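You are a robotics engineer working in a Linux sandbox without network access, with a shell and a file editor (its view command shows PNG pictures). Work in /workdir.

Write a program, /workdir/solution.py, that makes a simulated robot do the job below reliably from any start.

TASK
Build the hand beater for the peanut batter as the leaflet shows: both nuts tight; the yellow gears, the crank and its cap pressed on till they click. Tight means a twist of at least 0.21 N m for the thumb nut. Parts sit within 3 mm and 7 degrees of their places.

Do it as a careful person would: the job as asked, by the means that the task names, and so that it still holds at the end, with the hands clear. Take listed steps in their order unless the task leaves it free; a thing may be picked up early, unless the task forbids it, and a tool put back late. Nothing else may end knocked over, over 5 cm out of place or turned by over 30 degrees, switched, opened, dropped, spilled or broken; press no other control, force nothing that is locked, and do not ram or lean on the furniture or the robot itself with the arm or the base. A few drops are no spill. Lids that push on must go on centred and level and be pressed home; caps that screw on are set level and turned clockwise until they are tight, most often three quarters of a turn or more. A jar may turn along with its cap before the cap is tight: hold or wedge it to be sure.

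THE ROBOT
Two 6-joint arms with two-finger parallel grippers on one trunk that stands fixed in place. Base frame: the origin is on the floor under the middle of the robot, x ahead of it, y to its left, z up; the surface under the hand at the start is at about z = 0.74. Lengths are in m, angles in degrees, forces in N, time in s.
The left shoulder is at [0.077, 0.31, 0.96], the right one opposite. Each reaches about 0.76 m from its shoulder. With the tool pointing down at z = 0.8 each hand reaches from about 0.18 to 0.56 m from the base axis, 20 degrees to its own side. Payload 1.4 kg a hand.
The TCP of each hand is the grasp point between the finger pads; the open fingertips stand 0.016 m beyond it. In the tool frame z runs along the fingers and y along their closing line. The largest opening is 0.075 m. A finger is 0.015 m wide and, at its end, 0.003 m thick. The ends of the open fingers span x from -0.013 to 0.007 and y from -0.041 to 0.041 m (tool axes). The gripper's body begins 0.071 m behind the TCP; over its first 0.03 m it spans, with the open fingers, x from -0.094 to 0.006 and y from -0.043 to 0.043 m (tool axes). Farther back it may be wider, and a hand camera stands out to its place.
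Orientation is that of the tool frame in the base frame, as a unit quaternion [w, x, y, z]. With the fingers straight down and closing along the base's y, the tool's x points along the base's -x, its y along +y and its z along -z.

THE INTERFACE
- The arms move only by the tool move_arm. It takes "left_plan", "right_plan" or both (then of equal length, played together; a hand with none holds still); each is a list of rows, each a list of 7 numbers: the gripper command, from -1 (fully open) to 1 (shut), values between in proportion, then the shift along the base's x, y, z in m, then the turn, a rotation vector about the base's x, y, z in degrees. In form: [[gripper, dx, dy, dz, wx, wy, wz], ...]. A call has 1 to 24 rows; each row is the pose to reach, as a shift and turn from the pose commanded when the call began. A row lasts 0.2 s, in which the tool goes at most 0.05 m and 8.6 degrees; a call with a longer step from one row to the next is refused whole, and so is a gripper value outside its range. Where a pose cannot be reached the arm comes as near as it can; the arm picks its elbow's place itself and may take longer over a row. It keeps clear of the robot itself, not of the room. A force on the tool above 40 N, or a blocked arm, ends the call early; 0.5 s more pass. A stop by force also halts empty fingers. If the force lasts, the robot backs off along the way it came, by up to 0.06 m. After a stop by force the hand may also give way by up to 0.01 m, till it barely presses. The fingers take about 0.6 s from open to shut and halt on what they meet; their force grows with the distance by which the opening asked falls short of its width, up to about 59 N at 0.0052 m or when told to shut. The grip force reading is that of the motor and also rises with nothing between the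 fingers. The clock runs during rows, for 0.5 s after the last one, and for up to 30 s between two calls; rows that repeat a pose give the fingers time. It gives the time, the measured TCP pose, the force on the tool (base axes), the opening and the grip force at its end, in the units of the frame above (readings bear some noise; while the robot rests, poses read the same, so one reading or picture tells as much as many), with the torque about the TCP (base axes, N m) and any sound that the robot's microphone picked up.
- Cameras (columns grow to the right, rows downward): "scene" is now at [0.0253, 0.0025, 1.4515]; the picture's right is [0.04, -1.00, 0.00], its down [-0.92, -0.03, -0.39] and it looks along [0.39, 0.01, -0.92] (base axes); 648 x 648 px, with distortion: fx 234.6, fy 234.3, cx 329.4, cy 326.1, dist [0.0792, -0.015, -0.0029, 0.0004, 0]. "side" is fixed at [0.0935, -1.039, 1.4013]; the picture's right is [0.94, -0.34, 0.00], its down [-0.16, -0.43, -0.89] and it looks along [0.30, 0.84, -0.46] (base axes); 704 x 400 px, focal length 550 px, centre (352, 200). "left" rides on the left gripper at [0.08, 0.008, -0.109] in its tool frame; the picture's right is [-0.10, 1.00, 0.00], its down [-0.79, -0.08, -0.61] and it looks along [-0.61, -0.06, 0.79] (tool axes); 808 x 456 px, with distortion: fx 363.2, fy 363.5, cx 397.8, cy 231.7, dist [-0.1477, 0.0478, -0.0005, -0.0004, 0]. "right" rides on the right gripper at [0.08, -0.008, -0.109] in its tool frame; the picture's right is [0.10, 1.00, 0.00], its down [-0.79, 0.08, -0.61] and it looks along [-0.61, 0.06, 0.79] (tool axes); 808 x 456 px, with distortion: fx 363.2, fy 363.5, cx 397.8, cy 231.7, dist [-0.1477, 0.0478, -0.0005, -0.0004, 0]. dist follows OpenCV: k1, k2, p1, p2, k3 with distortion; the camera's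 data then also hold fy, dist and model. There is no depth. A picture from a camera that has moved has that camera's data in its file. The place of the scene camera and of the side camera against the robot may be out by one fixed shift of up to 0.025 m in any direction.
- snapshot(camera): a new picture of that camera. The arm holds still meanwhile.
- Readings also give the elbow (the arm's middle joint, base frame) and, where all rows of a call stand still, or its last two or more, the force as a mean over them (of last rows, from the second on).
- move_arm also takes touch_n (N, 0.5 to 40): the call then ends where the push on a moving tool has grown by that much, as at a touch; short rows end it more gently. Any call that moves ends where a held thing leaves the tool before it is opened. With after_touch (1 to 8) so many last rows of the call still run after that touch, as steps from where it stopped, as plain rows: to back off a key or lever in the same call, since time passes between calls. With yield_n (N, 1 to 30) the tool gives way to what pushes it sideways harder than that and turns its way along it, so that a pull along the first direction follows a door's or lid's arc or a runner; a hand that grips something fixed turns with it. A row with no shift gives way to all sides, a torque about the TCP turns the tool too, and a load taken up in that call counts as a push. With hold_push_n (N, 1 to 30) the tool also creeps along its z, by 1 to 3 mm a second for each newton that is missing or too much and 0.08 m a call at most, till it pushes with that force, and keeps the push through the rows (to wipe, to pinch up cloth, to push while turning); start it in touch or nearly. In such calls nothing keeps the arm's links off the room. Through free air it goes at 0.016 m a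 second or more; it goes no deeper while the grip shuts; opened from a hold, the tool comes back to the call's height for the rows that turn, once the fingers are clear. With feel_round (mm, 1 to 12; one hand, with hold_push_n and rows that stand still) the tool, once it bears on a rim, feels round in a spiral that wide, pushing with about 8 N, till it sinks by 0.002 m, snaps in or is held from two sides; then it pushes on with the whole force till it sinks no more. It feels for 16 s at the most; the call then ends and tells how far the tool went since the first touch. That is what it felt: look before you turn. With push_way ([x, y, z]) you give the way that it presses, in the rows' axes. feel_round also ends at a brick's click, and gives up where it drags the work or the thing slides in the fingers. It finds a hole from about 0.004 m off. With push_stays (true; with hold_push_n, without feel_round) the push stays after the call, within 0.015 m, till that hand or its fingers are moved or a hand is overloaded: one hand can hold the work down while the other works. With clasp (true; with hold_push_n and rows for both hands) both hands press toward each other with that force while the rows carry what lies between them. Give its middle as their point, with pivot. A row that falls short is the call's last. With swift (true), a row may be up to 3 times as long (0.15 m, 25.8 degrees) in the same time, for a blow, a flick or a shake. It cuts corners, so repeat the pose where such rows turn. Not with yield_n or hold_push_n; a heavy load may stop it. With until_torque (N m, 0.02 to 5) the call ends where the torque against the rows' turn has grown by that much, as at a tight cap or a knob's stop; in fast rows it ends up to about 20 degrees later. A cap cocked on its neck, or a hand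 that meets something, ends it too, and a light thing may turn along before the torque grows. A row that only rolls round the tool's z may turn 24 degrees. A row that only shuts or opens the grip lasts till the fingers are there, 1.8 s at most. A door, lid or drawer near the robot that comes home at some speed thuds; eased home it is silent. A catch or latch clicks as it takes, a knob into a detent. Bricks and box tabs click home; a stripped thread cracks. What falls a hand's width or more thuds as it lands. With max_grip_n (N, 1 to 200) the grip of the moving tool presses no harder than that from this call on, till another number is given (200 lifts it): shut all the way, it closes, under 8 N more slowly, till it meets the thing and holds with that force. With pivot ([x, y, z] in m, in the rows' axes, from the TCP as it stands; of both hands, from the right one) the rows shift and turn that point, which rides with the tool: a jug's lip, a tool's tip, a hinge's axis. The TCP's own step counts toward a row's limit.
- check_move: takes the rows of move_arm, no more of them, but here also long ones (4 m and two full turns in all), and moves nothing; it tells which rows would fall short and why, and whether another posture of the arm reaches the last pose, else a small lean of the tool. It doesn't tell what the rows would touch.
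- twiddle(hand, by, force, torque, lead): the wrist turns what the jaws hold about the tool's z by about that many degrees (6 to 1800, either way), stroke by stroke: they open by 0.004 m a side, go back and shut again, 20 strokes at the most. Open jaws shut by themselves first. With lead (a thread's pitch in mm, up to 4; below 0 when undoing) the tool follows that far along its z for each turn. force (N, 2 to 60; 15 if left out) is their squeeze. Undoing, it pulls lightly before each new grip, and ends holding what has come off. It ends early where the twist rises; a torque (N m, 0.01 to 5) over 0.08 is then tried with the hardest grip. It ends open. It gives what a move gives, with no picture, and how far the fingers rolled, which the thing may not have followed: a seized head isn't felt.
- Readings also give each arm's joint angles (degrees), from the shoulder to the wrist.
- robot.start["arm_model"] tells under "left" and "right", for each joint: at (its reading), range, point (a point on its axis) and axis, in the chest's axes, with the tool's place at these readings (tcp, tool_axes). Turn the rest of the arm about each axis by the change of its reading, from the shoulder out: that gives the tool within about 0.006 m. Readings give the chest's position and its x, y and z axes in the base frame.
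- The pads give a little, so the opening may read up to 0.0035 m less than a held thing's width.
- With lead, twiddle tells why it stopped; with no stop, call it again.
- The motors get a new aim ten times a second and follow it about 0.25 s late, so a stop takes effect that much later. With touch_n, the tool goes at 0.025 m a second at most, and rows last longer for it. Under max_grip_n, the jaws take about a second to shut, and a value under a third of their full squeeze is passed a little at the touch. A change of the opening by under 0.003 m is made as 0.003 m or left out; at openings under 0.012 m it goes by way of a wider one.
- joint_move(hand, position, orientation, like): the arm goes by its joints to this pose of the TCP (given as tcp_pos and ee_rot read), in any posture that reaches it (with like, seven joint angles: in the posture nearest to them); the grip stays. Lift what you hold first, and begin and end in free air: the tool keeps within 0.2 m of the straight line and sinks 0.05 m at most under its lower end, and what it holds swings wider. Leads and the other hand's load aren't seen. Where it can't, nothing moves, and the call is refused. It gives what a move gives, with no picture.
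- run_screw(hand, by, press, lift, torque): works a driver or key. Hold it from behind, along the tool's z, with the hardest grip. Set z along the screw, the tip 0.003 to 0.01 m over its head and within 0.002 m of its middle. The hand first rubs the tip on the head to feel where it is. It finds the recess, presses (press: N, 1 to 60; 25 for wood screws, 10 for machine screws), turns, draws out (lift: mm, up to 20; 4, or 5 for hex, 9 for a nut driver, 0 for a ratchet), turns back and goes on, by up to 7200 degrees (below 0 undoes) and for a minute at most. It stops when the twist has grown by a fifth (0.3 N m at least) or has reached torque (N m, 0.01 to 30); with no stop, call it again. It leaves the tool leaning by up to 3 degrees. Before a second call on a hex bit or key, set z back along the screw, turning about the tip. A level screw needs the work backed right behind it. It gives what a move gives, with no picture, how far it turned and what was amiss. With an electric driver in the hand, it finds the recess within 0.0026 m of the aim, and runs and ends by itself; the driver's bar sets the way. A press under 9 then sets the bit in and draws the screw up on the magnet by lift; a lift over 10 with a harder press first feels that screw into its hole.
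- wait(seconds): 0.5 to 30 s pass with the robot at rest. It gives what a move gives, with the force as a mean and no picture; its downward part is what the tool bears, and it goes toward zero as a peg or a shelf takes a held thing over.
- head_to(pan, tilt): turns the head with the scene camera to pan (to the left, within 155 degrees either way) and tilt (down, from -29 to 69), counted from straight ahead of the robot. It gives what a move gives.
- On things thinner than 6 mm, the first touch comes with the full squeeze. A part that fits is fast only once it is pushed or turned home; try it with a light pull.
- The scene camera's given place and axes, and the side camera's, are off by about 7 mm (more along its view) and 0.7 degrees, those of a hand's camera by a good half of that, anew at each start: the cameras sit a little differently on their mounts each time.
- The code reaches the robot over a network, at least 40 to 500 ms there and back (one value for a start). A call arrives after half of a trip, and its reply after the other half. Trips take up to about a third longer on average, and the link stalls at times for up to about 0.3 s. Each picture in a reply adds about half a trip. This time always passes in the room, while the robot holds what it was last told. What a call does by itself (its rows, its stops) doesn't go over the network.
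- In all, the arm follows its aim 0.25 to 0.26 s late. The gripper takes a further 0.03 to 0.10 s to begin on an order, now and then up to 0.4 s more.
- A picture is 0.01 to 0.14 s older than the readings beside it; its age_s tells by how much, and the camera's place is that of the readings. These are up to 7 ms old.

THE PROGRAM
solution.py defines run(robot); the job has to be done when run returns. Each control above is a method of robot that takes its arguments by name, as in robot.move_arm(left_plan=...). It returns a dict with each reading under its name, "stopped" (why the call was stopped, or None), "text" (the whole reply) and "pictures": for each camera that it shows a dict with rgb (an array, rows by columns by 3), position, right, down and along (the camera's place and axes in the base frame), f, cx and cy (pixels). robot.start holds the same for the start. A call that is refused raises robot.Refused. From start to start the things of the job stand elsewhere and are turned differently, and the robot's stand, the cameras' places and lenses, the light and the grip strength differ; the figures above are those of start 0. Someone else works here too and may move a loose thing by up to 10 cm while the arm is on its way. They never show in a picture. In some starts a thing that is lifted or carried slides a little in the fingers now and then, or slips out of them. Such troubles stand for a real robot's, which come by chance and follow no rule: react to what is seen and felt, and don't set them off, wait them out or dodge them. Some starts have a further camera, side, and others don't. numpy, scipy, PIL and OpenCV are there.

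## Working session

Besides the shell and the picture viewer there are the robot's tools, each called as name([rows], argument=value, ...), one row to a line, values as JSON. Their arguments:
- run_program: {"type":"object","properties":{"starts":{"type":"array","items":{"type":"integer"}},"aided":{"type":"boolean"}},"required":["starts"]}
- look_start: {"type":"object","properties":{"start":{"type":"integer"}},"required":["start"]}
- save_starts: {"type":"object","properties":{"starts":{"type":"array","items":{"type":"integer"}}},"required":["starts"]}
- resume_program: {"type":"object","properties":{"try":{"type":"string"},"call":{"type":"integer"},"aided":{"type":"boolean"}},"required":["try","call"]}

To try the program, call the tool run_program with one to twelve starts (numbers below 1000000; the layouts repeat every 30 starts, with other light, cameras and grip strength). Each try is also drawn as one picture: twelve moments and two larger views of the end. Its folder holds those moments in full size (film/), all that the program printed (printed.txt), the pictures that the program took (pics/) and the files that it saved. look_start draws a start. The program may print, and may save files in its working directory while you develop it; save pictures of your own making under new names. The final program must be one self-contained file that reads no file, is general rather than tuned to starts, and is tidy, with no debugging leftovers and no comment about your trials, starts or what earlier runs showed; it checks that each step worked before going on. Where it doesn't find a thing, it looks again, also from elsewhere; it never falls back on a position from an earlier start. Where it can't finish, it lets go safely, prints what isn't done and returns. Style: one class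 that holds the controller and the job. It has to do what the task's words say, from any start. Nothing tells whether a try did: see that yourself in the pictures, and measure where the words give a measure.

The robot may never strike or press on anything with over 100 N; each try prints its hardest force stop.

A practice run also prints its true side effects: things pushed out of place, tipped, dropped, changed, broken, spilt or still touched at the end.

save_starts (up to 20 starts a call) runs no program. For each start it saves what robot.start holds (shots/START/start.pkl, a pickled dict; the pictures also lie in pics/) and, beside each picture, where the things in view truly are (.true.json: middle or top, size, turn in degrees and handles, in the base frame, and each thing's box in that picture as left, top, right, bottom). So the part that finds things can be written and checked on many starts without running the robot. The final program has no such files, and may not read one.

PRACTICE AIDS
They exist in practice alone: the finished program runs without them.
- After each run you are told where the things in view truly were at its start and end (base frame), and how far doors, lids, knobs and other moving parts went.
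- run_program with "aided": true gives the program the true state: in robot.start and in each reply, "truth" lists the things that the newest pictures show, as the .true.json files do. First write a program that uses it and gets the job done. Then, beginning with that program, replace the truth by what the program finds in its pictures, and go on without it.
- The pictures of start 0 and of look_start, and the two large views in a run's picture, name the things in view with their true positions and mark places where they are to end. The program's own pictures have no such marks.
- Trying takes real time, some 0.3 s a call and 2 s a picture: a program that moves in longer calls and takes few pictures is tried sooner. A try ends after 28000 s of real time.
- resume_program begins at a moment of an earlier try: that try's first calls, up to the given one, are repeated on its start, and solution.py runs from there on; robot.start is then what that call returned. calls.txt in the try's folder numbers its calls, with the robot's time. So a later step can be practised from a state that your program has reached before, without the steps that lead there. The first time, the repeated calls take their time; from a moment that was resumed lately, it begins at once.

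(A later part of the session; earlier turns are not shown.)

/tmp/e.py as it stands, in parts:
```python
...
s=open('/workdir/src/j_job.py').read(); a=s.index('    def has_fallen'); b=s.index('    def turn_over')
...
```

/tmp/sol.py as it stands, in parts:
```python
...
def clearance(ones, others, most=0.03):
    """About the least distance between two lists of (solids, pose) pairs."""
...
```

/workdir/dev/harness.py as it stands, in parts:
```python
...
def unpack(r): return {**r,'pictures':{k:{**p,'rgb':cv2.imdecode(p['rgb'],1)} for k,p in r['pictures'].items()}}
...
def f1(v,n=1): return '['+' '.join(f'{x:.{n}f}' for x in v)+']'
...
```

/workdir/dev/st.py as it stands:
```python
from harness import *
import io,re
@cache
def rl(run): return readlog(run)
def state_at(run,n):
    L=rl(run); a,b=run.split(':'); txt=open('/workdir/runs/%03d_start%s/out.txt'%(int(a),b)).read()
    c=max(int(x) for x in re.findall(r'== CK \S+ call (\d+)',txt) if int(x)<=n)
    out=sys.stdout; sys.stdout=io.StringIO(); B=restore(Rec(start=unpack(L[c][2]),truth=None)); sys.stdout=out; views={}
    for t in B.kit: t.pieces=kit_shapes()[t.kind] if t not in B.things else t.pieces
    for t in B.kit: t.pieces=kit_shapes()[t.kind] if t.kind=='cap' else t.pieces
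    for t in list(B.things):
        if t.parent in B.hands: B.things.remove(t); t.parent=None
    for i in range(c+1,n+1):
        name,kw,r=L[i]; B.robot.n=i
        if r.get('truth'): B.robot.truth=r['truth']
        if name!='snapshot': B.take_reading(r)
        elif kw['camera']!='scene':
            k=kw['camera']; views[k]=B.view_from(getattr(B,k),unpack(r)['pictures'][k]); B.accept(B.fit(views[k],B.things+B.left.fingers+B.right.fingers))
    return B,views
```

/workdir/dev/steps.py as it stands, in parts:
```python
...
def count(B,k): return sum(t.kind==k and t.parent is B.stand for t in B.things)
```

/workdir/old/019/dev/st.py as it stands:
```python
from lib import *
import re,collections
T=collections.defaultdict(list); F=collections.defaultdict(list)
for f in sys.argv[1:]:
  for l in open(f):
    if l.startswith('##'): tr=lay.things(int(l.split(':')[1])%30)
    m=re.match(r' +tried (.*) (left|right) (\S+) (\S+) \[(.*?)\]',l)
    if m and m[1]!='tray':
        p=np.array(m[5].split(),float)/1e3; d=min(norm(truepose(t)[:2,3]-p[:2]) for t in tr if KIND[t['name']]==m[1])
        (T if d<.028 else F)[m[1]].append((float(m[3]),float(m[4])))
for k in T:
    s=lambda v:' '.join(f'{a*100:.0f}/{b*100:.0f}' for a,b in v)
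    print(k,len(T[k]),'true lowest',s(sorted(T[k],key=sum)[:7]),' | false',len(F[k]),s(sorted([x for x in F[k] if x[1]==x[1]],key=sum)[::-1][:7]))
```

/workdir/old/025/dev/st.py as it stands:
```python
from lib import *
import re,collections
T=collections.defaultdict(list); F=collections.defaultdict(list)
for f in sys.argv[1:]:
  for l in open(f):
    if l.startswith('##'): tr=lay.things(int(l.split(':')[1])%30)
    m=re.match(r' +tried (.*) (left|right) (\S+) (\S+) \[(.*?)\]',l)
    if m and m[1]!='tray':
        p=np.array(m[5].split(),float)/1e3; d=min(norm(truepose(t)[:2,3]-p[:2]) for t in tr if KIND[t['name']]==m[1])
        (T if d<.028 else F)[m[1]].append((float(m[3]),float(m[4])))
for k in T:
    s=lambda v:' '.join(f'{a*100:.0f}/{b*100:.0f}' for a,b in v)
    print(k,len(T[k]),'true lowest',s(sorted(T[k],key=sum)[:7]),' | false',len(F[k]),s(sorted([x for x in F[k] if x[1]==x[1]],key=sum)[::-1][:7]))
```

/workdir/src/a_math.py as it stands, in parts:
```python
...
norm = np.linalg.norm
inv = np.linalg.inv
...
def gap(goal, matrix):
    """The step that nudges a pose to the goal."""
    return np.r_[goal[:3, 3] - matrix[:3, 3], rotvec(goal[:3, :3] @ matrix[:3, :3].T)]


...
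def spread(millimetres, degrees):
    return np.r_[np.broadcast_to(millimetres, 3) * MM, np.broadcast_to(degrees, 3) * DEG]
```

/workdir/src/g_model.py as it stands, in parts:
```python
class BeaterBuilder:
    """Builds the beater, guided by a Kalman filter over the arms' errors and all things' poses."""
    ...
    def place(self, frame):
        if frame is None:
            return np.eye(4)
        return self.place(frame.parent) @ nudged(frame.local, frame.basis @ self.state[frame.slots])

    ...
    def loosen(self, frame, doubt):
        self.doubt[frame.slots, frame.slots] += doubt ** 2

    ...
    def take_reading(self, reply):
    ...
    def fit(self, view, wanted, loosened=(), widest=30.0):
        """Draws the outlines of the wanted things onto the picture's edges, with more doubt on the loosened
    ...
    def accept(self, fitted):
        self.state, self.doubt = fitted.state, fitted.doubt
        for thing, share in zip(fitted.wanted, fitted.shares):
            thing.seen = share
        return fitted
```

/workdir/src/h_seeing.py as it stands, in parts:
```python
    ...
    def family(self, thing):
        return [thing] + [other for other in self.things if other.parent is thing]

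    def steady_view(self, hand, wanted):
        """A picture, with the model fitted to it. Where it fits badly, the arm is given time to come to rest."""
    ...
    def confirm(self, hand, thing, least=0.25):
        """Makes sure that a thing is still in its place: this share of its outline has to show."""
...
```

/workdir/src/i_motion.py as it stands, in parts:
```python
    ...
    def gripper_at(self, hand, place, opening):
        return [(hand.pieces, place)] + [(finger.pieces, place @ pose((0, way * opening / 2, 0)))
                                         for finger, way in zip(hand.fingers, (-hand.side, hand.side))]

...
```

```bash
cd /workdir/dev; cat > w2.py <<'E'
from st import *
import types,os
def lookB(self,hand,*suspects):
    wanted=self.things+self.left.fingers+self.right.fingers
    view=self.steady_view(hand,wanted)
    for thing in suspects:
        doubt=spread([6,6,2],[0,0,7])
        plain,*moved=(self.fit(view,self.family(thing),[(thing,doubt*size)]) for size in self.sizes)
        moved=max(moved,key=lambda f:f.share)
        if moved.share>max(plain.share+self.margin,0.35): self.accept(moved)
BeaterBuilder.note=lambda *a:0
for run in os.environ['R'].split():
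    L=rl(run); a,b=run.split(':'); txt=open('/workdir/runs/%03d_start%s/out.txt'%(int(a),b)).read()
    for m in re.finditer(r'== CK \d+ call (\d+)[^\n]*\n   plan ([a-z ]+) (left|right) (?:(?!== CK).)*?>(\d+) confirm.*?>(\d+) confirm.*?>(\d+) confirm',txt,re.S):
        c,kind,hn,*ns=m.groups(); ns=list(map(int,ns))
        if ns[2]-ns[0]>14 or (kind!='whisk' and (ns[0]+int(b))%3): continue
        o=[]
        for lo,sizes,margin in ((2,(0,1),.07),(.6,(0,.3,1),.05)):
            B,v=state_at(run,ns[0]-1); hand=getattr(B,hn); B.sizes=sizes; B.margin=margin
            W=min([t for t in B.things if t.kind==kind and t.parent is None],key=lambda t:norm(gap(B.place(t),B.place(hand))[:2])); s=[]
            for i in range(ns[0],ns[2]+1):
                name,kw,r=L[i]; B.robot.n=i
                if r.get('truth'): B.robot.truth=r['truth']
                if name!='snapshot': B.take_reading(r); continue
                B.robot.snapshot=lambda camera:unpack(r); B.robot.wait=lambda seconds:L[i-1][2]
                B.loosen(W,spread([2,2,0],[0,0,3])*lo/2); lookB(B,hand,W); s.append(f'{W.seen:.2f}')
            o.append((' '.join(s),(inv(B.place(hand))@B.place(W))[:3,3]*1e3))
        print(run,ns[0],kind,o[0][0],'|',o[1][0],f1(o[1][1]-o[0][1]),flush=True)
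    rl.cache_clear()
E
(R="36:329 36:310 36:325 36:331 36:328 36:311" timeout 560 python - < w2.py > /tmp/a.txt 2>&1 &  R="36:322 36:323 36:324 36:326 36:327 36:330" timeout 560 python - < w2.py > /tmp/b.txt 2>&1; wait); cat /tmp/a.txt /tmp/b.txt | sort -k3,3 | cut -c4-110
```

```text
310 356 blue gear 0.53 0.53 0.48 | 0.53 0.52 0.48 [-0.0 -0.0 0.0]
324 249 blue gear 0.57 0.56 0.56 | 0.57 0.56 0.56 [-0.0 -0.0 -0.0]
325 260 blue gear 0.61 0.60 0.60 | 0.61 0.60 0.60 [-0.0 -0.0 0.0]
310 380 bridge 0.76 0.72 0.66 | 0.76 0.72 0.62 [0.0 0.0 -0.0]
322 287 bridge 0.74 0.53 0.60 | 0.75 0.55 0.59 [0.1 -0.7 -0.1]
323 322 bridge 0.78 0.71 0.65 | 0.78 0.70 0.65 [-0.0 -0.0 0.0]
324 273 bridge 0.75 0.70 0.58 | 0.75 0.71 0.58 [-0.0 0.0 0.0]
329 304 bridge 0.78 0.72 0.65 | 0.78 0.71 0.59 [-0.0 0.0 0.1]
331 281 bridge 0.77 0.61 0.55 | 0.77 0.61 0.51 [-0.0 0.1 0.1]
326 760 cap 0.75 0.63 0.55 | 0.75 0.63 0.56 [0.1 -0.0 -0.1]
310 656 crank 0.45 0.47 0.48 | 0.45 0.47 0.48 [0.0 0.0 -0.0]
322 548 crank 0.52 0.51 0.50 | 0.52 0.51 0.50 [0.1 0.0 -0.1]
324 516 crank 0.55 0.51 0.50 | 0.55 0.51 0.50 [0.0 0.0 -0.0]
330 573 crank 0.56 0.54 0.53 | 0.56 0.54 0.53 [0.1 0.0 -0.0]
331 530 crank 0.51 0.52 0.51 | 0.51 0.52 0.51 [0.0 0.0 -0.0]
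311 112 deck 0.49 0.48 0.42 | 0.49 0.47 0.42 [-0.0 0.0 -0.0]
323 100 deck 0.63 0.63 0.51 | 0.63 0.63 0.57 [0.5 -0.2 -0.7]
329 109 deck 0.58 0.55 0.51 | 0.58 0.55 0.51 [-0.0 0.0 -0.0]
310 434 nut 0.59 0.59 0.55 | 0.59 0.59 0.54 [-0.1 0.0 0.1]
311 427 nut 0.56 0.57 0.55 | 0.57 0.57 0.55 [-0.0 0.0 -0.0]
322 323 nut 0.57 0.61 0.62 | 0.58 0.61 0.62 [-0.0 0.0 0.0]
324 405 nut 0.59 0.58 0.56 | 0.59 0.58 0.56 [-0.1 0.0 0.1]
325 428 nut 0.60 0.61 0.61 | 0.60 0.61 0.61 [-0.0 0.0 0.1]
326 484 nut 0.61 0.61 0.60 | 0.61 0.61 0.60 [0.0 -0.0 -0.0]
327 354 nut 0.63 0.69 0.60 | 0.63 0.69 0.60 [-0.0 -0.0 0.0]
328 332 nut 0.64 0.69 0.65 | 0.64 0.69 0.64 [-0.0 0.0 0.0]
328 449 nut 0.64 0.66 0.59 | 0.64 0.66 0.60 [-0.0 -0.0 0.0]
329 328 nut 0.62 0.63 0.59 | 0.62 0.63 0.59 [-0.0 0.0 0.0]
329 442 nut 0.61 0.54 0.48 | 0.61 0.54 0.48 [-0.0 0.0 0.0]
330 459 nut 0.60 0.58 0.53 | 0.60 0.58 0.53 [-0.1 0.0 0.1]
331 419 nut 0.58 0.54 0.52 | 0.58 0.54 0.52 [-0.0 -0.0 -0.0]
310 146 sleeve 0.58 0.60 0.68 | 0.58 0.61 0.69 [-0.0 0.0 0.0]
310 173 sleeve 0.55 0.56 0.61 | 0.55 0.56 0.61 [-0.0 -0.0 0.0]
311 58 sleeve 0.53 0.58 0.63 | 0.52 0.58 0.62 [-0.0 0.0 0.0]
311 85 sleeve 0.52 0.58 0.61 | 0.52 0.58 0.61 [0.0 0.0 -0.0]
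322 41 sleeve 0.53 0.53 0.40 | 0.53 0.53 0.60 [0.4 -2.3 -0.6]
323 73 sleeve 0.50 0.52 0.54 | 0.50 0.51 0.54 [0.0 0.0 -0.0]
325 80 sleeve 0.52 0.54 0.57 | 0.52 0.54 0.57 [0.0 -0.1 0.0]
327 51 sleeve 0.54 0.61 0.66 | 0.54 0.61 0.66 [-0.1 0.0 0.0]
328 83 sleeve 0.51 0.53 0.56 | 0.51 0.52 0.57 [0.1 -0.0 -0.1]
329 82 sleeve 0.53 0.54 0.56 | 0.53 0.54 0.57 [0.1 -0.0 -0.1]
330 57 sleeve 0.53 0.62 0.59 | 0.53 0.62 0.59 [0.0 0.0 -0.1]
330 84 sleeve 0.42 0.45 0.50 | 0.43 0.45 0.50 [0.0 0.0 -0.0]
331 65 sleeve 0.59 0.61 0.63 | 0.59 0.61 0.63 [0.0 -0.0 -0.0]
310 224 whisk 0.66 0.56 0.45 | 0.66 0.56 0.46 [0.0 -0.0 -0.0]
310 253 whisk 0.66 0.51 0.35 | 0.66 0.52 0.46 [1.2 0.0 -0.7]
311 181 whisk 0.60 0.57 0.48 | 0.62 0.57 0.49 [0.0 0.0 -0.0]
322 141 whisk 0.65 0.58 0.50 | 0.65 0.58 0.49 [0.1 0.0 -0.1]
322 168 whisk 0.65 0.59 0.46 | 0.65 0.59 0.48 [-0.3 -0.1 0.4]
324 122 whisk 0.64 0.53 0.46 | 0.64 0.52 0.45 [0.1 0.0 -0.1]
324 160 whisk 0.64 0.56 0.50 | 0.64 0.55 0.50 [0.1 -0.0 -0.1]
325 130 whisk 0.58 0.48 0.39 | 0.58 0.48 0.37 [0.3 0.0 -0.2]
325 169 whisk 0.60 0.57 0.39 | 0.60 0.57 0.39 [0.1 0.0 -0.1]
326 172 whisk 0.65 0.57 0.49 | 0.64 0.56 0.48 [0.1 0.0 -0.0]
326 214 whisk 0.64 0.57 0.49 | 0.64 0.57 0.48 [0.1 0.0 -0.1]
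327 133 whisk 0.66 0.55 0.56 | 0.66 0.55 0.56 [0.1 0.0 -0.1]
327 161 whisk 0.58 0.48 0.51 | 0.58 0.47 0.51 [0.1 0.0 -0.2]
328 180 whisk 0.58 0.44 0.44 | 0.58 0.44 0.43 [0.2 0.0 -0.2]
329 179 whisk 0.64 0.30 0.21 | 0.64 0.52 0.48 [5.3 0.0 -2.8]
330 138 whisk 0.63 0.54 0.50 | 0.63 0.54 0.50 [0.0 -0.0 -0.0]
330 189 whisk 0.65 0.58 0.49 | 0.65 0.57 0.50 [0.1 0.0 -0.0]
331 117 whisk 0.67 0.55 0.47 | 0.67 0.55 0.45 [0.2 -0.0 -0.2]
331 161 whisk 0.66 0.50 0.37 | 0.66 0.50 0.46 [0.8 0.1 -0.5]
311 208 yellow gear 0.57 0.56 0.53 | 0.57 0.56 0.53 [-0.0 0.0 -0.0]
311 235 yellow gear 0.58 0.57 0.53 | 0.58 0.56 0.53 [-0.0 0.0 0.0]
322 203 yellow gear 0.61 0.58 0.53 | 0.61 0.58 0.53 [-0.0 -0.0 -0.0]
323 241 yellow gear 0.62 0.57 0.53 | 0.62 0.58 0.53 [-0.1 0.0 0.1]
326 262 yellow gear 0.57 0.56 0.51 | 0.57 0.56 0.51 [-0.1 -0.0 0.0]
327 243 yellow gear 0.63 0.59 0.55 | 0.63 0.59 0.54 [-0.0 0.0 -0.0]
329 223 yellow gear 0.61 0.60 0.55 | 0.61 0.60 0.55 [-0.0 0.0 0.0]
329 250 yellow gear 0.62 0.57 0.57 | 0.62 0.57 0.57 [-0.0 0.0 0.0]
330 222 yellow gear 0.62 0.62 0.57 | 0.62 0.62 0.57 [0.1 -0.0 -0.1]
331 197 yellow gear 0.59 0.55 0.48 | 0.59 0.55 0.48 [-0.1 -0.0 0.0]
```

```bash
cd /workdir; for s in 310 326 330; do echo == $s; grep -E "^  >.*bowl|Setback|plan bowl|shove" runs/036_start$s/out.txt | cut -c1-150 | sed -E 's/yaw [^ ]* //' | head -32; done
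```

```text
== 310
   plan bowl left 1.55 [ 25.   0.  -0. -45.]
  >20 held bowl [2.8 -4.4 3.5 3.9 -0.2 -2.0] true-est [-3.3 0.2 -0.6] tilt 4 z [24 95] 
  >24 off bowl [-2.0 -2.4 144.1 -0.2 1.2 0.9] true-est [-5.0 1.3 -0.3] tilt 1 z [154 218] 
  >31 off bowl [0.5 0.8 12.7 -0.3 0.3 -0.1] true-est [-5.9 0.7 0.0] tilt 0 z [25 86] 
  >34 down bowl [0.6 0.2 -0.2 0.0 -0.1 -0.0] 
  >43 off bowl [0.9 0.1 0.1 0.2 -0.3 0.0] true-est [-5.9 0.7 0.5] tilt 1 z [12 73] 
  >52 off bowl [-1.7 0.4 0.7 0.1 0.4 0.1] true-est [-5.6 0.4 -0.1] tilt 0 z [13 74] 
  >55 off bowl [-1.2 -0.0 1.1 -0.0 0.3 0.1] true-est [-6.2 0.8 0.5] tilt 0 z [13 74] 
  >58 off bowl [-1.1 0.0 1.1 0.0 0.3 0.1] true-est [-6.2 0.8 0.5] tilt 0 z [13 74] 
  >61 free 0.67 bowl [-1.8 -0.1 -0.0 -0.1 0.6 0.3] true-est [-5.6 0.9 -0.5] tilt 0 z [12 72] 
Setback: out of place: bowl
   plan bowl left 1.55 [ 25.   0. -45. -45.]
  >79 held bowl [3.1 -5.1 4.7 4.7 -0.5 -2.0] true-est [-5.3 0.8 0.1] tilt 4 z [27 98] 
Setback: the bowl is not in the fingers
  > forget bowl true-est [-98.7 -48.5 -160.6] tilt 12 z [-9 86] 
   plan bowl left 1.55 [ 25.   0. -45. -45.]
  > shifted bowl 0.34 0.71 [-0.1  -3.62  2.64  6.72 -0.38 -0.33]
  >112 held bowl [3.1 -4.8 3.0 5.3 -0.4 0.2] true-est [-5.4 -0.3 -0.6] tilt 4 z [22 93] 
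  >118 off bowl [-1.2 1.1 149.1 -0.4 0.4 -0.3] true-est [-5.9 -0.2 -0.5] tilt 0 z [161 222] 
  >123 off bowl [-0.6 0.3 13.6 -0.4 0.5 -0.5] true-est [-5.5 -0.5 0.0] tilt 0 z [26 87] 
  >128 down bowl [0.9 -1.5 -0.7 0.0 -0.2 0.2] 
  >137 off bowl [0.1 -1.4 -0.1 -0.0 -0.0 -0.1] true-est [-6.0 -0.5 -0.3] tilt 0 z [12 73] 
  >140 off bowl [-0.1 0.4 0.3 0.1 0.2 0.0] true-est [-6.0 -0.2 0.3] tilt 0 z [12 73] 
  >143 free 0.71 bowl [-0.5 0.5 0.1 -0.0 0.6 0.0] true-est [-5.8 -0.3 -0.5] tilt 0 z [12 72] 
Setback: the bridge is not in the fingers
== 326
   plan bowl left 1.56 [ 25.   0.  -0. -30.]
Setback: the bowl is not in the fingers
  > forget bowl true-est [-23.8 -3.7 -28.5] tilt 0 z [8 68] 
   plan bowl left 1.56 [ 25.   0.  -0. -30.]
  >39 held bowl [2.4 -5.2 4.1 4.2 -0.0 -2.6] true-est [-20.7 -5.4 -0.2] tilt 5 z [20 95] 
  >43 off bowl [2.1 1.5 144.6 -1.6 -0.9 0.3] true-est [-20.8 -4.4 -0.9] tilt 2 z [153 219] 
  >47 off bowl [0.0 0.6 14.1 -0.4 0.3 0.1] true-est [-21.2 -3.9 -0.5] tilt 0 z [26 87] 
  >49 down bowl [1.0 -0.6 -0.2 0.0 -0.1 -0.0] 
  >58 off bowl [1.6 0.2 0.2 0.2 -0.2 -0.2] true-est [-21.3 -4.0 0.4] tilt 1 z [12 74] 
  >67 off bowl [-1.1 1.2 -0.1 0.1 0.3 -0.0] true-est [-21.9 -4.1 0.6] tilt 0 z [12 73] 
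  >76 off bowl [-0.8 -0.0 0.8 -0.1 0.1 0.1] true-est [-22.0 -3.9 -0.3] tilt 0 z [13 74] 
  >81 off bowl [-0.6 -0.2 1.1 -0.2 0.1 0.1] true-est [-21.2 -4.7 0.4] tilt 0 z [13 74] 
  >84 free 0.76 bowl [-0.9 -0.3 -0.3 -0.3 0.2 -0.7] true-est [-20.9 -4.7 -0.2] tilt 0 z [12 72] 
== 330
   plan bowl left 1.55 [ 25.   0.  -0. -45.]
  >19 held bowl [2.1 -4.7 4.0 4.4 -0.1 -2.0] true-est [-2.4 -0.4 -0.9] tilt 4 z [21 93] 
  >23 off bowl [-3.1 0.2 143.9 0.2 0.7 0.3] true-est [-3.2 2.2 -0.1] tilt 1 z [155 217] 
  >29 off bowl [-0.8 -1.2 13.0 -0.1 0.2 -0.4] true-est [-3.4 2.3 -0.3] tilt 0 z [25 86] 
  >32 down bowl [0.3 -1.0 -0.8 -0.2 -0.1 -0.0] 
  >41 off bowl [1.0 -0.2 -0.2 -0.2 -0.2 0.0] true-est [-3.2 2.2 -0.1] tilt 0 z [12 73] 
  >48 off bowl [-0.2 1.1 1.5 0.2 0.1 -0.0] true-est [-2.5 2.3 0.1] tilt 1 z [13 75] 
  >51 off bowl [0.1 0.6 -0.2 0.0 -0.1 -0.0] true-est [-2.6 1.8 -0.2] tilt 0 z [12 73] 
  >54 free 0.68 bowl [1.0 0.4 -0.8 -0.2 -0.1 -0.5] true-est [-3.3 1.9 0.3] tilt 0 z [12 72] 
  >81 free 0.64 bowl [1.7 1.1 -0.4 -0.1 0.4 -0.9] true-est [-3.8 1.7 -0.1] tilt 0 z [12 72] 
  >109 free 0.67 bowl [2.2 1.2 -0.7 0.0 -0.1 -0.1] true-est [-3.5 1.5 0.2] tilt 0 z [12 72] 
  >135 free 0.73 bowl [1.8 1.1 -0.8 0.1 -0.2 -1.2] true-est [-3.2 1.5 0.3] tilt 0 z [12 72] 
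  >219 free 0.72 bowl [1.5 0.9 -0.6 -0.8 0.1 0.3] true-est [-3.0 0.5 -0.0] tilt 0 z [12 72] 
Setback: the yellow gear is no longer where it was seen
  >290 free 0.75 bowl [1.7 1.3 -0.7 0.0 -0.2 0.1] true-est [-2.1 -1.4 -0.1] tilt 0 z [12 72] 
  >598 free 0.65 bowl [1.2 3.1 -0.1 2.1 0.4 -1.7] true-est [-3.2 -1.5 -0.7] tilt 0 z [12 72] 
Setback: out of place: bowl
   shove left 14.999999999999998 25.0 1.289785511560197 [0.72 0.69 0.  ]
  >615 free 0.70 bowl [0.8 1.0 -0.7 -0.4 0.9 -0.5] true-est [-2.7 -1.5 -0.1] tilt 0 z [12 72] 
```

```bash
cd /workdir; grep -B32 -A3 "Setback" runs/036_start328/out.txt | grep -E "^  >|Setback" | cut -c1-160; echo; grep -B60 "Setback" runs/036_start327/out.txt | grep -E "^  >|Setback" | cut -c1-160; echo; grep -c turn runs/036_start326/out.txt; grep -E "sweep" runs/036_start32[68]/out.txt
```

```text
  >576 turn 0.02 0.5 None
  >577 turn 0.04 0.6 None
  >578 turn 0.03 -0.3 None
  >582 turn 0.0 0.3 None
  >586 turn 0.1 0.3 None
  >590 turn -0.26 0.0 stopped in row 3 (right hand): the torque grew by the amount asked; the commanded pose is now the measured one
  >593 nut 0.66 nut [0.4 -0.4 -5.0 0.1 0.2 -16.5] true-est [-15.6 -2.4 -0.6] yaw -77.0/-77 tilt 0 z [126 140] 
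  >595 turn 0.08 2.2 None
  >596 turn 0.45 2.5 None
Setback: the nut does not come tight on the bridge

  >161 confirm 0.58 true-est [1.8 -5.9 -0.2] yaw -90.0/-91 tilt 0 z [12 98] 
  >163 confirm 0.48 true-est [1.8 -6.1 -0.2] yaw -90.0/-90 tilt 0 z [12 98] 
  >166 confirm 0.51 true-est [1.3 -5.8 -0.2] yaw -90.0/-90 tilt 0 z [12 98] 
  >169 held whisk [0.2 -0.0 0.2 0.2 1.5 -0.3] true-est [1.5 -6.4 -0.8] yaw -90.0/-90 tilt 1 z [83 170] 
  >173 off whisk [0.2 3.7 72.9 0.1 -0.3 0.5] true-est [0.5 -4.4 -0.3] yaw -120.0/-119 tilt 2 z [94 182] 
  >177 off whisk [-0.6 1.8 66.1 0.2 0.4 0.3] true-est [0.7 -3.7 -0.6] yaw -120.0/-120 tilt 1 z [87 175] 
  >179 down whisk [-0.3 -0.5 -0.8 0.1 0.1 0.0] 
  >187 off whisk [-0.9 -0.3 0.2 0.3 -0.1 0.0] true-est [0.8 -3.6 -0.7] yaw -121.0/-120 tilt 1 z [21 109] 
  >196 off whisk [0.0 -0.3 2.4 0.2 0.4 -0.1] true-est [1.1 -4.8 -0.9] yaw -121.0/-120 tilt 1 z [24 111] 
  > shifted whisk 0.21 0.68 [-0.39  2.57  4.89 13.69 21.37  0.76]
  >199 free 0.60 whisk [0.5 -0.5 -0.2 -0.3 -0.2 -0.5] true-est [-0.6 -4.5 -0.3] yaw -121.0/-120 tilt 0 z [22 108] 
  >199 free 0.65 whisk [1.7 1.6 5.6 20.7 -17.0 4.0] true-est [-1.1 -4.5 -0.3] yaw -125.0/-114 tilt 27 z [26 120] 
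Setback: out of place: whisk

74
runs/036_start326/out.txt:   sweep left [ 49.  26.   4. -19. -41. -64. -86.]
runs/036_start326/out.txt:   sweep right [54. 31.  9.]
runs/036_start328/out.txt:   sweep left [ 48.  25.   3. -20. -42. -65. -87.]
runs/036_start328/out.txt:   sweep right [100.  77.  55.  32.  10.]
runs/036_start328/out.txt:   sweep right [ 77.  55.  32.  10. -13.]
```

```bash
cd /workdir; awk '/#572 /,/#600 /' runs/036_start328/out.txt | grep -v "fit " | sed -E "s/\{'swift[^}]*\}//; s/the commanded pose.*//" | cut -c1-170; echo ...; awk '/#600 /,0' runs/036_start328/out.txt | grep -E "turn |nut [0-9]" | cut -c1-110
```

```text
   #572 r 2r d[-0.5 0.8 -0.2 -0.2 -0.1 -2.9] z880.9 F[3 1 1] T[0.06 -0.02 0.02] o26.6/58 lag[5.2 4.3 7.7 1.2 -1.8 0.6]  
  >572 turn 0.02 0.6 None
   #573 r 3r d[-0.2 0.1 -0.3 -0.3 -0.2 -4.0] z880.6 F[-0 -0 1] T[0.16 -0.32 0.04] o26.6/58 lag[5.4 4.1 7.6 1.1 -1.7 0.9]  
  >573 turn 0.04 0.9 None
   #574 r 3r d[-0.2 0.2 -0.3 -0.3 -0.2 -5.0] z880.2 F[2 -0 -0] T[0.01 0.12 0.03] o26.6/58 lag[5.0 3.9 7.5 1.1 -1.8 0.5]  
  >574 turn 0.03 0.5 None
   #575 r 3r d[-0.3 0.3 -0.4 -0.5 -0.3 -7.0] z879.9 F[3 2 2] T[0.06 -0.01 0.08] o26.6/58 lag[5.2 3.9 7.6 0.9 -1.8 0.6]  
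  >575 turn 0.08 0.6 None
   #576 r 4r d[-0.3 0.4 -0.3 -0.6 -0.4 -8.0] z879.4 F[2 1 1] T[0.03 0.09 0.02] o26.6/58 lag[5.4 3.6 7.4 0.7 -1.8 0.5]  
  >576 turn 0.02 0.5 None
   #577 r 4r d[-0.3 0.6 -0.3 -0.7 -0.5 -10.0] z879.1 F[2 -0 1] T[0.20 -0.24 0.04] o26.6/58 lag[5.6 3.5 7.4 0.5 -1.6 0.6]  
  >577 turn 0.04 0.6 None
   #578 r 6r d[-0.6 3.0 0.6 -3.1 -2.3 -44.9] z879.8 F[-1 -4 -0] T[0.43 -0.03 0.03] o26.6/58 lag[6.0 2.7 7.5 0.2 -1.0 -0.3]  
  >578 turn 0.03 -0.3 None
   #579 r 2r d[0.0 0.0 0.0 0.0 0.0 0.0] z879.8 F[-1 -2 -1] T[0.11 -0.02 0.00] o39.5/0 lag[5.6 3.3 7.5 -0.2 -1.2 -0.3]  
   #580 r 11r d[2.3 -5.2 1.0 6.3 4.5 90.1] z885.1 F[0 1 3] T[0.01 -0.03 -0.04] o39.5/0 lag[7.8 4.2 11.8 1.2 -2.5 -0.1]  
   #581 r 2r d[0.0 0.0 0.0 0.0 0.0 0.0] z883.7 F[-0 1 1] T[-0.28 0.29 0.02] o26.6/58 lag[6.9 3.6 10.4 1.3 -2.2 0.3]  
   #582 r 9r d[-2.3 2.9 -1.9 -6.7 -4.4 -90.2] z881.3 F[-8 -6 -0] T[0.42 -0.01 0.00] o26.6/58 lag[7.5 4.7 9.9 0.3 -1.5 0.3]  
  >582 turn 0.0 0.3 None
   #583 r 2r d[0.0 0.0 0.0 0.0 0.0 0.0] z878.6 F[-10 -7 -0] T[-0.02 0.02 -0.06] o39.5/0 lag[5.9 1.2 7.2 -0.6 -0.9 0.0]  
   #584 r 11r d[1.6 -3.9 0.9 6.8 4.7 90.2] z880.2 F[-6 -2 -1] T[-0.01 -0.05 -0.03] o39.5/0 lag[3.5 1.8 7.9 0.7 -1.7 0.3]  
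   #585 r 2r d[0.0 0.0 0.0 0.0 0.0 0.0] z879.9 F[3 2 2] T[-0.31 0.46 0.02] o26.6/58 lag[7.0 2.6 7.6 0.9 -2.4 0.1]  
   #586 r 9r d[-0.5 4.6 0.1 -6.6 -4.8 -90.3] z878.4 F[0 -3 -1] T[0.50 0.21 0.10] o26.6/59 lag[3.7 3.8 6.1 0.4 -0.3 0.3]  
  >586 turn 0.1 0.3 None
   #587 r 2r d[0.0 0.0 0.0 0.0 0.0 0.0] z880.4 F[-2 -2 0] T[0.07 0.01 0.01] o39.5/0 lag[6.1 1.5 8.1 -0.6 -0.7 -0.1]  
   #588 r 11r d[1.3 -3.4 0.9 6.5 4.6 90.3] z882.5 F[4 2 2] T[-0.05 0.03 -0.02] o39.5/0 lag[4.6 2.6 9.3 0.9 -2.0 -0.1]  
   #589 r 2r d[0.0 0.0 0.0 0.0 0.0 0.0] z878.7 F[-1 -0 0] T[-0.09 0.18 0.00] o27.3/58 lag[6.1 2.7 5.5 1.1 -2.4 0.2]  
   #590 r 9r d[-1.1 3.5 -0.9 -6.6 -4.6 -90.2] z877.7 F[-15 -6 -4] T[0.10 -0.01 -0.26] o26.9/58 lag[0.0 0.0 0.0 0.0 0.0 0.0]  {'stopped': 'stopped in row 3 (right hand): t
  >590 turn -0.26 0.0 stopped in row 3 (right hand): the torque grew by the amount asked; 
   #591 r 2r d[0.0 0.0 0.0 0.0 0.0 0.0] z879.8 F[1 0 -0] T[-0.02 0.06 -0.10] o39.9/0 lag[1.6 -0.1 2.1 0.2 -0.4 0.3]  
   #592 r 2r d[-4.5 -5.3 -4.0 -1.0 2.7 6.8] z883.5 F[6 3 2] T[-0.08 0.05 0.00] o39.9/0 lag[5.0 3.1 9.8 0.8 -1.6 0.7]  
  >593 nut 0.66 nut [0.4 -0.4 -5.0 0.1 0.2 -16.5] true-est [-15.6 -2.4 -0.6] yaw -77.0/-77 tilt 0 z [126 140] 
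   #594 r 2r d[0.0 0.0 0.0 0.0 0.0 0.0] z878.4 F[4 2 1] T[-0.04 -0.03 -0.12] o27.6/58 lag[6.2 2.6 4.6 0.6 -1.7 0.7]  
   #595 r 3r d[-0.9 -1.6 -2.1 -0.5 -0.2 -4.6] z878.0 F[-2 -1 0] T[0.12 -0.25 0.08] o27.3/58 lag[6.6 3.8 6.3 1.3 -1.9 2.2]  
  >595 turn 0.08 2.2 None
   #596 r 2r d[0.2 0.2 0.2 -0.1 -0.1 -2.0] z878.5 F[16 6 3] T[0.00 0.27 0.45] o27.3/58 lag[4.9 5.6 6.6 1.5 -2.1 2.5]  
  >596 turn 0.45 2.5 None
   #597 r 2r d[0.0 0.0 0.0 0.0 0.0 0.0] z875.3 F[0 0 -1] T[0.07 -0.03 0.09] o40.3/0 lag[2.3 2.8 3.4 1.0 -1.0 1.6]  
   #598 r 4r d[-3.0 -0.4 23.9 0.2 0.9 1.3] z897.8 F[5 2 1] T[0.00 0.01 0.00] o40.3/0 lag[2.6 1.4 2.1 0.3 -0.7 0.7]  
Setback: the nut does not come tight on the bridge
== CK setback call 599 clock 1062.7 pics 163
   #600 l 4r d[-1.4 0.5 -1.4 0.2 0.3 0.1] z975.3 F[1 -2 1] T[-0.01 0.02 0.01] o74.9/0 lag[4.8 -1.3 1.2 -0.5 -0.6 0.6]  
...
  >606 nut 0.63 nut [0.3 -0.6 -4.9 0.0 0.2 -19.1] true-est [-15.2 -2.1 -0.7] yaw -81.0/-79 tilt 0 z [126 140] 
  >608 turn 0.09 1.0 None
  >612 turn 0.0 0.6 None
  >616 turn -0.01 0.7 None
  >620 turn 0.05 0.9 None
  >624 turn 0.05 0.4 None
  >627 nut 0.61 nut [0.1 -0.7 -6.3 0.1 0.1 -23.3] true-est [-14.9 -2.0 -0.3] yaw -176.0/-84 tilt 0 z [125 139]
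  >629 turn 0.06 1.0 None
  >633 turn 0.04 1.0 None
  >637 turn -0.06 0.0 stopped in row 8 (right hand): the torque grew by the amount asked; the commanded pose i
  >640 nut 0.64 nut [0.0 -0.6 -7.1 0.1 0.1 -14.7] true-est [-15.6 -2.0 -0.5] yaw -75.0/-75 tilt 0 z [124 138] 
  >642 turn 0.26 2.7 None
  >643 turn 0.27 2.7 None
  >644 turn 0.32 2.9 None
  >645 turn 0.27 2.8 None
  >646 turn 0.31 2.9 None
  >647 turn 0.3 2.9 None
  >648 turn 0.36 3.2 None
  >649 turn 0.4 3.2 None
```

```bash
cd /workdir/dev; cat > w3.py <<'E'
from st import *
rows=[]
for f in sorted(glob.glob('/workdir/runs/03[2346]_*/out.txt')+glob.glob('/workdir/runs/025_*/out.txt')):
    t=open(f).read()
    for m in re.finditer(r'   sweep (\w+) \[([^\]]*)\](.*?)== CK (\S+)',t,re.S):
        z=re.findall(r'nut \S+ nut \[\S+ \S+ (\S+)',m[3]); F=re.findall(r'F\[([^\]]*)\] T\[([^\]]*)\] o(\S+)/[^\n]*\n  >\d+ turn (\S+) (\S+)',m[3])
        if not F: continue
        last=m[3][m[3].rfind(' nut ['):]; n=last.count(' turn ')
        side=max(norm(np.array(x[0].split(),float)[:2]) for x in F)
        rows.append((float(z[-1]),norm(np.array(F[-1][0].split(),float)[:2]),float(F[-1][3]),float(F[-1][4]),n,side,f[14:26],m[1],m[2].split()[0],m[2].split()[-1],m[4]=='setback'))
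A=np.array([r[:6] for r in rows]); print(len(A)); print(np.percentile(A,[0,2,10,50,90,98,100],axis=0).round(2))
for r in rows:
    if r[0]>-6.5 or r[1]>9 or r[5]>14: print(np.round(r[:6],2),r[6:])
B,v=state_at('36:328',596)
N=[t for t in B.things if t.kind=='nut' and not t.fast][0]
for t in B.things: 
    c=clearance(B.gripper_at(B.right,B.place(B.right),.027),[(t.pieces,B.place(t))])
    if c<.02: print(t.kind,round(c*1e3,1))
print(np.degrees(B.right.joints).round(),np.degrees(B.right.arm.limits).round())
E
python - < w3.py
```

```text
77
[[-7.7   1.    0.37  1.5   1.    6.  ]
 [-7.7   1.41  0.37  1.8   1.    6.71]
 [-7.5   2.24  0.38  2.36  2.    9.31]
 [-7.3   4.    0.45  3.1   5.   13.93]
 [-7.06 12.52  0.59  3.84  7.   17.69]
 [-5.94 17.27  0.71  4.    8.   19.42]
 [-2.9  17.89  0.78  4.7   8.   20.  ]]
[-7.1   3.16  0.75  4.    7.   14.87] ('025_start60/', 'right', '95.', '-40.', False)
[-7.3  13.93  0.51  3.    7.   13.93] ('025_start61/', 'right', '103.', '-32.', False)
[-7.2  10.77  0.45  3.    3.   16.97] ('025_start64/', 'right', '102.', '-33.', False)
[-7.5  10.    0.49  3.5   6.   12.  ] ('025_start65/', 'left', '51.', '-84.', False)
[-6.9   3.16  0.37  3.5   3.   16.28] ('025_start65/', 'right', '79.', '-11.', False)
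[-7.2  15.23  0.47  1.8   1.   17.03] ('025_start66/', 'right', '105.', '-30.', False)
[-7.5  10.63  0.59  2.9   3.   10.63] ('025_start67/', 'left', '45.', '-90.', False)
[-7.2   3.16  0.55  3.3   7.   17.69] ('025_start67/', 'right', '99.', '-36.', False)
[-7.3  17.46  0.57  1.5   1.   17.69] ('025_start68/', 'right', '103.', '-32.', False)
[-7.2   3.    0.49  2.8   6.   19.42] ('025_start69/', 'right', '96.', '-39.', False)
[-6.9   4.12  0.38  3.    2.   17.8 ] ('025_start77/', 'right', '77.', '-13.', False)
[-7.1  10.    0.59  3.2   5.   14.04] ('032_start200', 'left', '48.', '-87.', False)
[-7.5  10.44  0.41  2.    3.   15.56] ('032_start200', 'right', '102.', '-33.', False)
[-7.2  10.82  0.46  3.5   2.   17.69] ('032_start201', 'right', '99.', '-36.', False)
[-7.2   4.12  0.58  3.9   8.   16.28] ('032_start205', 'right', '103.', '-32.', False)
[-6.8   4.    0.37  2.5   4.   19.42] ('032_start206', 'right', '55.', '10.', False)
[-2.9  14.56  0.67  2.3   4.   16.55] ('032_start208', 'right', '100.', '10.', True)
[-7.1   3.    0.48  3.9   6.   14.14] ('032_start208', 'right', '77.', '-13.', False)
[-7.5  12.04  0.42  2.5   1.   14.56] ('033_start210', 'left', '42.', '-93.', False)
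[-7.3  11.18  0.4   3.2   2.   16.97] ('033_start212', 'right', '103.', '-32.', False)
[-7.3  10.    0.68  3.5   6.   10.  ] ('033_start213', 'left', '48.', '-87.', False)
[-7.2   7.07  0.44  2.9   3.   16.28] ('033_start214', 'right', '102.', '-33.', False)
[-7.2   2.83  0.39  3.2   6.   14.04] ('033_start215', 'left', '50.', '-85.', False)
[-7.1   3.    0.56  3.9   5.   16.4 ] ('033_start215', 'right', '80.', '-10.', False)
[-7.2  11.18  0.52  3.6   5.   16.4 ] ('033_start216', 'right', '105.', '-30.', False)
[-7.4   2.24  0.5   2.7   3.   14.14] ('033_start217', 'right', '99.', '-36.', False)
[-7.4   4.12  0.4   2.8   6.   17.03] ('033_start218', 'right', '103.', '-32.', False)
[-7.3   1.    0.53  3.7   7.   20.  ] ('033_start219', 'right', '96.', '-39.', False)
[-7.4  14.87  0.6   2.4   3.   16.28] ('034_start211', 'right', '103.', '-32.', False)
[-7.3   4.    0.41  2.7   7.   15.62] ('036_start310', 'right', '103.', '-32.', False)
[-7.2   3.    0.47  3.7   7.   15.56] ('036_start311', 'right', '101.', '-34.', False)
[-7.2   4.    0.48  3.2   7.   16.28] ('036_start322', 'right', '99.', '-36.', False)
[-7.1   3.61  0.39  2.9   6.   16.12] ('036_start323', 'left', '50.', '-85.', False)
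[-7.2  10.2   0.78  3.8   6.   19.1 ] ('036_start323', 'right', '103.', '-32.', False)
[-7.3  12.21  0.46  1.8   1.   12.21] ('036_start324', 'left', '48.', '-87.', False)
[-7.2   5.1   0.39  3.3   4.   14.87] ('036_start324', 'right', '102.', '-33.', False)
[-7.2  13.    0.37  2.4   3.   17.03] ('036_start325', 'right', '102.', '-33.', False)
[-7.    3.    0.37  3.5   1.   17.49] ('036_start326', 'right', '54.', '9.', False)
[-5.   17.09  0.45  2.5   2.   17.09] ('036_start328', 'right', '100.', '10.', True)
[-7.1   8.25  0.4   3.2   8.   14.87] ('036_start328', 'right', '77.', '-13.', False)
[-7.2  10.44  0.5   3.5   5.   14.87] ('036_start329', 'right', '97.', '-38.', False)
[-7.1   2.    0.54  4.7   7.   15.  ] ('036_start330', 'right', '95.', '-40.', False)
[-7.3  17.89  0.54  2.2   2.   19.1 ] ('036_start331', 'right', '103.', '-32.', False)
stand 8.6
bridge 1.4
nut -0.5
[ 27.  56.  45.  69.  62. -63.] [[-148.  -88.    2.  -88.    2. -118.]
 [ 173.  118.  175.   88.  178.  118.]]
```

```bash
cd /workdir/dev; cat > w4.py <<'E'
import re,sys,os
for f,k in [x.split(':') for x in os.environ['R'].split()]:
    t=open(f'/workdir/runs/{f}/out.txt').read()
    m=list(re.finditer(r'   sweep (\w+) \[([^\]]*)\](.*?)== CK (\S+)',t,re.S))[int(k)]
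    print('==',f,m[1],m[2])
    for l in m[3].splitlines()[-int(os.environ.get('N',15)):-2]:
        if ' fit ' in l or ' turn ' in l or '/0 lag' in l: continue
        print(re.sub(r'lag\[.*? (\S+)\]  ',r'lag \1 ',l)[:132])
E
R="036_start331:1 036_start324:0 025_start68:1 025_start66:1 033_start210:0 036_start325:1" N=19 python - < w4.py
```

```text
== 036_start331 right 103.  81.  58.  36.  13.  -9. -32.
   #514 r 2r d[0.0 0.0 0.0 0.0 0.0 0.0] z887.1 F[2 0 1] T[-0.08 0.00 0.00] o26.9/52 lag -0.3 
   #515 r 13r d[-6.0 7.9 0.3 -0.8 0.4 -135.4] z887.4 F[-4 -4 -0] T[0.35 -0.20 0.11] o26.9/52 lag[1.0 -1.4 1.4 0.3 -0.1 0.3] {'swift'
   #518 r 2r d[0.0 0.0 0.0 0.0 0.0 0.0] z886.5 F[4 2 2] T[-0.13 0.22 0.01] o26.2/52 lag -0.3 
   #519 r 13r d[-5.1 6.6 0.5 -0.7 0.5 -135.2] z886.4 F[-6 -3 -2] T[0.21 -0.05 -0.08] o26.2/52 lag[0.0 0.0 0.0 0.0 0.0 0.0] {'swift':
  >522 nut 0.50 nut [0.3 -0.2 -7.3 0.0 0.0 -17.1] true-est [7.9 0.1 -0.4] yaw -79.0/-78 tilt 0 z [124 138] 
   #523 r 2r d[0.0 0.0 0.0 0.0 0.0 0.0] z888.0 F[-3 -1 0] T[-0.04 -0.12 0.03] o26.9/52 lag 0.2 
   #524 r 3r d[1.4 -2.7 -1.1 -0.0 0.0 -4.6] z888.0 F[4 2 2] T[-0.21 0.26 0.23] o26.9/52 lag[-0.4 3.5 4.0 0.5 -0.9 1.9] {'swift': Fal
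   #525 r 2r d[-0.1 -0.0 0.1 -0.0 0.0 -2.0] z888.7 F[16 8 4] T[-0.36 0.73 0.54] o26.9/52 lag[-0.5 3.4 4.6 0.7 -1.1 2.2] {'swift': Fa
== 036_start324 left  48.  25.   3. -20. -42. -65. -87.
  >389 nut 0.60 nut [-0.3 0.4 -7.0 -0.0 -0.1 -2.6] true-est [3.2 -2.8 -0.8] yaw 87.0/-47 tilt 0 z [124 138] 
   #390 l 2r d[0.0 0.0 0.0 0.0 0.0 0.0] z888.4 F[-2 -0 1] T[-0.01 0.17 0.02] o26.2/60 lag 0.1 
   #391 l 13r d[4.7 8.4 -3.4 2.7 3.9 -135.4] z884.9 F[-1 -1 1] T[0.10 -0.36 0.12] o26.2/60 lag[0.8 1.0 1.7 0.4 -0.4 0.6] {'swift': T
   #394 l 2r d[0.0 0.0 0.0 0.0 0.0 0.0] z887.3 F[-0 -0 -0] T[-0.04 0.02 -0.02] o26.7/60 lag -0.1 
   #395 l 13r d[4.3 7.5 -2.7 2.8 3.8 -135.4] z887.2 F[-3 3 -2] T[0.12 0.04 -0.11] o26.7/60 lag[0.0 0.0 0.0 0.0 0.0 0.0] {'swift': Tr
  >398 nut 0.46 nut [-0.4 0.0 -7.3 0.1 0.0 -8.2] true-est [3.3 -2.5 -0.5] yaw -63.0/-53 tilt 0 z [124 138] 
   #399 l 2r d[0.0 0.0 0.0 0.0 0.0 0.0] z888.8 F[-1 1 -0] T[-0.20 -0.24 -0.13] o26.2/60 lag 0.0 
   #400 l 3r d[-1.2 -1.8 -0.6 0.1 0.2 -4.3] z889.2 F[10 -7 2] T[0.15 0.15 0.46] o26.2/60 lag[2.3 3.4 3.1 -0.1 -1.1 1.8] {'swift': Fa
== 025_start68 right 103.  81.  58.  36.  13.  -9. -32.
  >496 nut 0.54 nut [0.4 -0.1 -7.0 -0.2 0.2 5.1] true-est [-0.6 0.1 -0.6] yaw 79.0/-55 tilt 0 z [124 138] 
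   #497 r 2r d[0.0 0.0 0.0 0.0 0.0 0.0] z883.8 F[1 0 1] T[-0.01 -0.11 -0.04] o27.0/50 lag -0.2 
   #498 r 13r d[-0.7 10.4 0.0 -2.5 -0.1 -135.5] z883.3 F[-2 -2 0] T[-0.35 0.28 0.13] o27.0/50 lag[-1.7 0.4 3.4 0.1 -0.1 1.1] {'swift
   #501 r 2r d[0.0 0.0 0.0 0.0 0.0 0.0] z883.6 F[-5 -1 -0] T[0.10 -0.40 -0.07] o26.7/50 lag -0.2 
   #502 r 13r d[0.3 9.5 0.9 -2.4 0.1 -135.4] z883.3 F[-2 -2 -1] T[0.14 0.06 -0.01] o26.7/50 lag[0.0 0.0 0.0 0.0 0.0 0.0] {'swift': T
  >505 nut 0.45 nut [0.2 -0.2 -7.3 -0.1 0.3 -7.7] true-est [0.6 0.2 -0.3] yaw -77.0/-68 tilt 0 z [124 138] 
   #506 r 2r d[0.0 0.0 0.0 0.0 0.0 0.0] z882.3 F[3 3 2] T[-0.21 0.34 0.06] o27.0/50 lag 0.4 
   #507 r 3r d[-0.2 -1.6 0.3 -0.1 0.1 -4.6] z882.7 F[16 7 2] T[-0.40 0.67 0.57] o27.0/50 lag[-0.8 2.2 1.5 0.6 -0.3 1.5] {'swift': Fa
== 025_start66 right 105.  82.  60.  37.  15.  -8. -30.
  >507 nut 0.57 nut [0.5 -0.5 -6.7 0.1 0.2 -3.3] true-est [-9.9 -4.1 -1.0] yaw 70.0/-64 tilt 0 z [124 138] 
   #508 r 2r d[0.0 0.0 0.0 0.0 0.0 0.0] z883.6 F[2 1 1] T[-0.02 0.00 -0.06] o26.7/51 lag -0.2 
   #509 r 13r d[-9.0 2.9 2.1 -0.1 -2.9 -135.6] z885.8 F[-2 -3 -0] T[0.11 0.06 0.16] o26.7/50 lag[-1.1 1.0 1.2 0.3 0.6 0.8] {'swift':
   #512 r 2r d[0.0 0.0 0.0 0.0 0.0 0.0] z884.6 F[-4 -2 0] T[0.11 -0.28 -0.05] o26.4/50 lag 0.0 
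   #513 r 13r d[-7.4 1.5 2.5 -0.2 -2.9 -135.9] z884.3 F[-4 -2 -1] T[0.06 0.14 -0.06] o26.1/50 lag[0.0 0.0 0.0 0.0 0.0 0.0] {'swift':
  >516 nut 0.57 nut [0.5 -0.4 -7.2 0.2 0.1 -14.1] true-est [-9.8 -4.2 -0.5] yaw -76.0/-75 tilt 0 z [124 138] 
   #517 r 2r d[0.0 0.0 0.0 0.0 0.0 0.0] z884.6 F[1 2 1] T[-0.12 0.15 0.01] o26.7/50 lag 0.2 
   #518 r 3r d[-0.1 -1.9 -0.4 -0.0 -0.2 -4.5] z885.1 F[14 6 2] T[-0.12 0.44 0.47] o26.7/50 lag[-1.4 3.4 2.6 0.7 -0.6 1.8] {'swift': 
== 033_start210 left  42.  20.  -3. -25. -48. -70. -93.
  >475 nut 0.63 nut [-0.3 0.1 -7.1 -0.1 0.1 -2.0] true-est [11.1 -1.1 -0.4] yaw 87.0/-92 tilt 0 z [124 138] 
   #476 l 2r d[0.0 0.0 0.0 0.0 0.0 0.0] z893.3 F[0 1 1] T[-0.04 0.08 -0.09] o26.0/59 lag -0.3 
   #477 l 13r d[5.8 10.6 -0.6 12.5 -4.9 -134.9] z892.8 F[-2 -0 0] T[-0.02 0.00 0.11] o26.0/59 lag[1.5 -0.4 2.2 -0.3 -0.5 0.8] {'swif
   #480 l 2r d[0.0 0.0 0.0 0.0 0.0 0.0] z893.5 F[-2 3 0] T[-0.20 -0.17 -0.02] o26.8/58 lag 0.2 
   #481 l 13r d[6.5 9.5 -0.9 12.5 -4.8 -134.7] z895.7 F[-7 5 -3] T[0.12 0.02 -0.12] o26.8/59 lag[0.0 0.0 0.0 0.0 0.0 0.0] {'swift': 
  >484 nut 0.61 nut [-0.3 0.2 -7.5 0.0 0.3 -15.2] true-est [10.2 -1.1 -0.0] yaw -63.0/-105 tilt 0 z [124 138] 
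   #485 l 2r d[0.0 0.0 0.0 0.0 0.0 0.0] z892.1 F[-2 3 1] T[-0.13 -0.08 -0.09] o26.0/59 lag 0.9 
   #486 l 3r d[-1.6 -1.3 1.3 0.2 -0.0 -4.5] z893.1 F[8 -9 3] T[0.20 0.21 0.42] o26.0/59 lag[3.1 2.2 1.0 -0.4 -1.0 2.5] {'swift': Fal
== 036_start325 right 102.  79.  57.  34.  12. -11. -33.
   #528 r 2r d[0.0 0.0 0.0 0.0 0.0 0.0] z893.1 F[-4 -1 0] T[0.15 -0.53 -0.08] o26.9/57 lag 0.1 
   #529 r 13r d[-1.9 11.4 -0.4 8.2 5.8 -135.1] z894.8 F[-12 -5 -3] T[0.10 -0.43 -0.30] o26.9/57 lag[0.0 0.0 0.0 0.0 0.0 0.0] {'swift
  >532 nut 0.55 nut [0.2 -0.5 -7.2 0.1 0.1 -10.0] true-est [-12.8 0.1 -0.5] yaw -71.0/-70 tilt 0 z [124 138] 
   #533 r 2r d[0.0 0.0 0.0 0.0 0.0 0.0] z893.8 F[-4 -0 0] T[0.05 -0.21 -0.07] o26.5/57 lag 0.7 
   #534 r 3r d[0.7 -1.2 0.4 0.5 0.2 -4.5] z894.9 F[12 6 3] T[-0.28 0.28 0.26] o26.5/57 lag[-0.4 2.5 2.6 0.3 -0.6 2.0] {'swift': Fals
   #535 r 2r d[-0.2 0.1 0.2 0.1 0.1 -2.0] z894.3 F[3 1 2] T[-0.10 0.08 0.24] o26.2/57 lag[-0.6 2.6 1.7 0.4 -0.4 2.5] {'swift': False
   #536 r 2r d[-0.4 0.4 0.2 0.1 0.1 -2.0] z895.4 F[12 5 2] T[-0.10 0.29 0.37] o26.2/57 lag[-0.3 1.9 2.6 0.5 -0.5 2.4] {'swift': Fals
```

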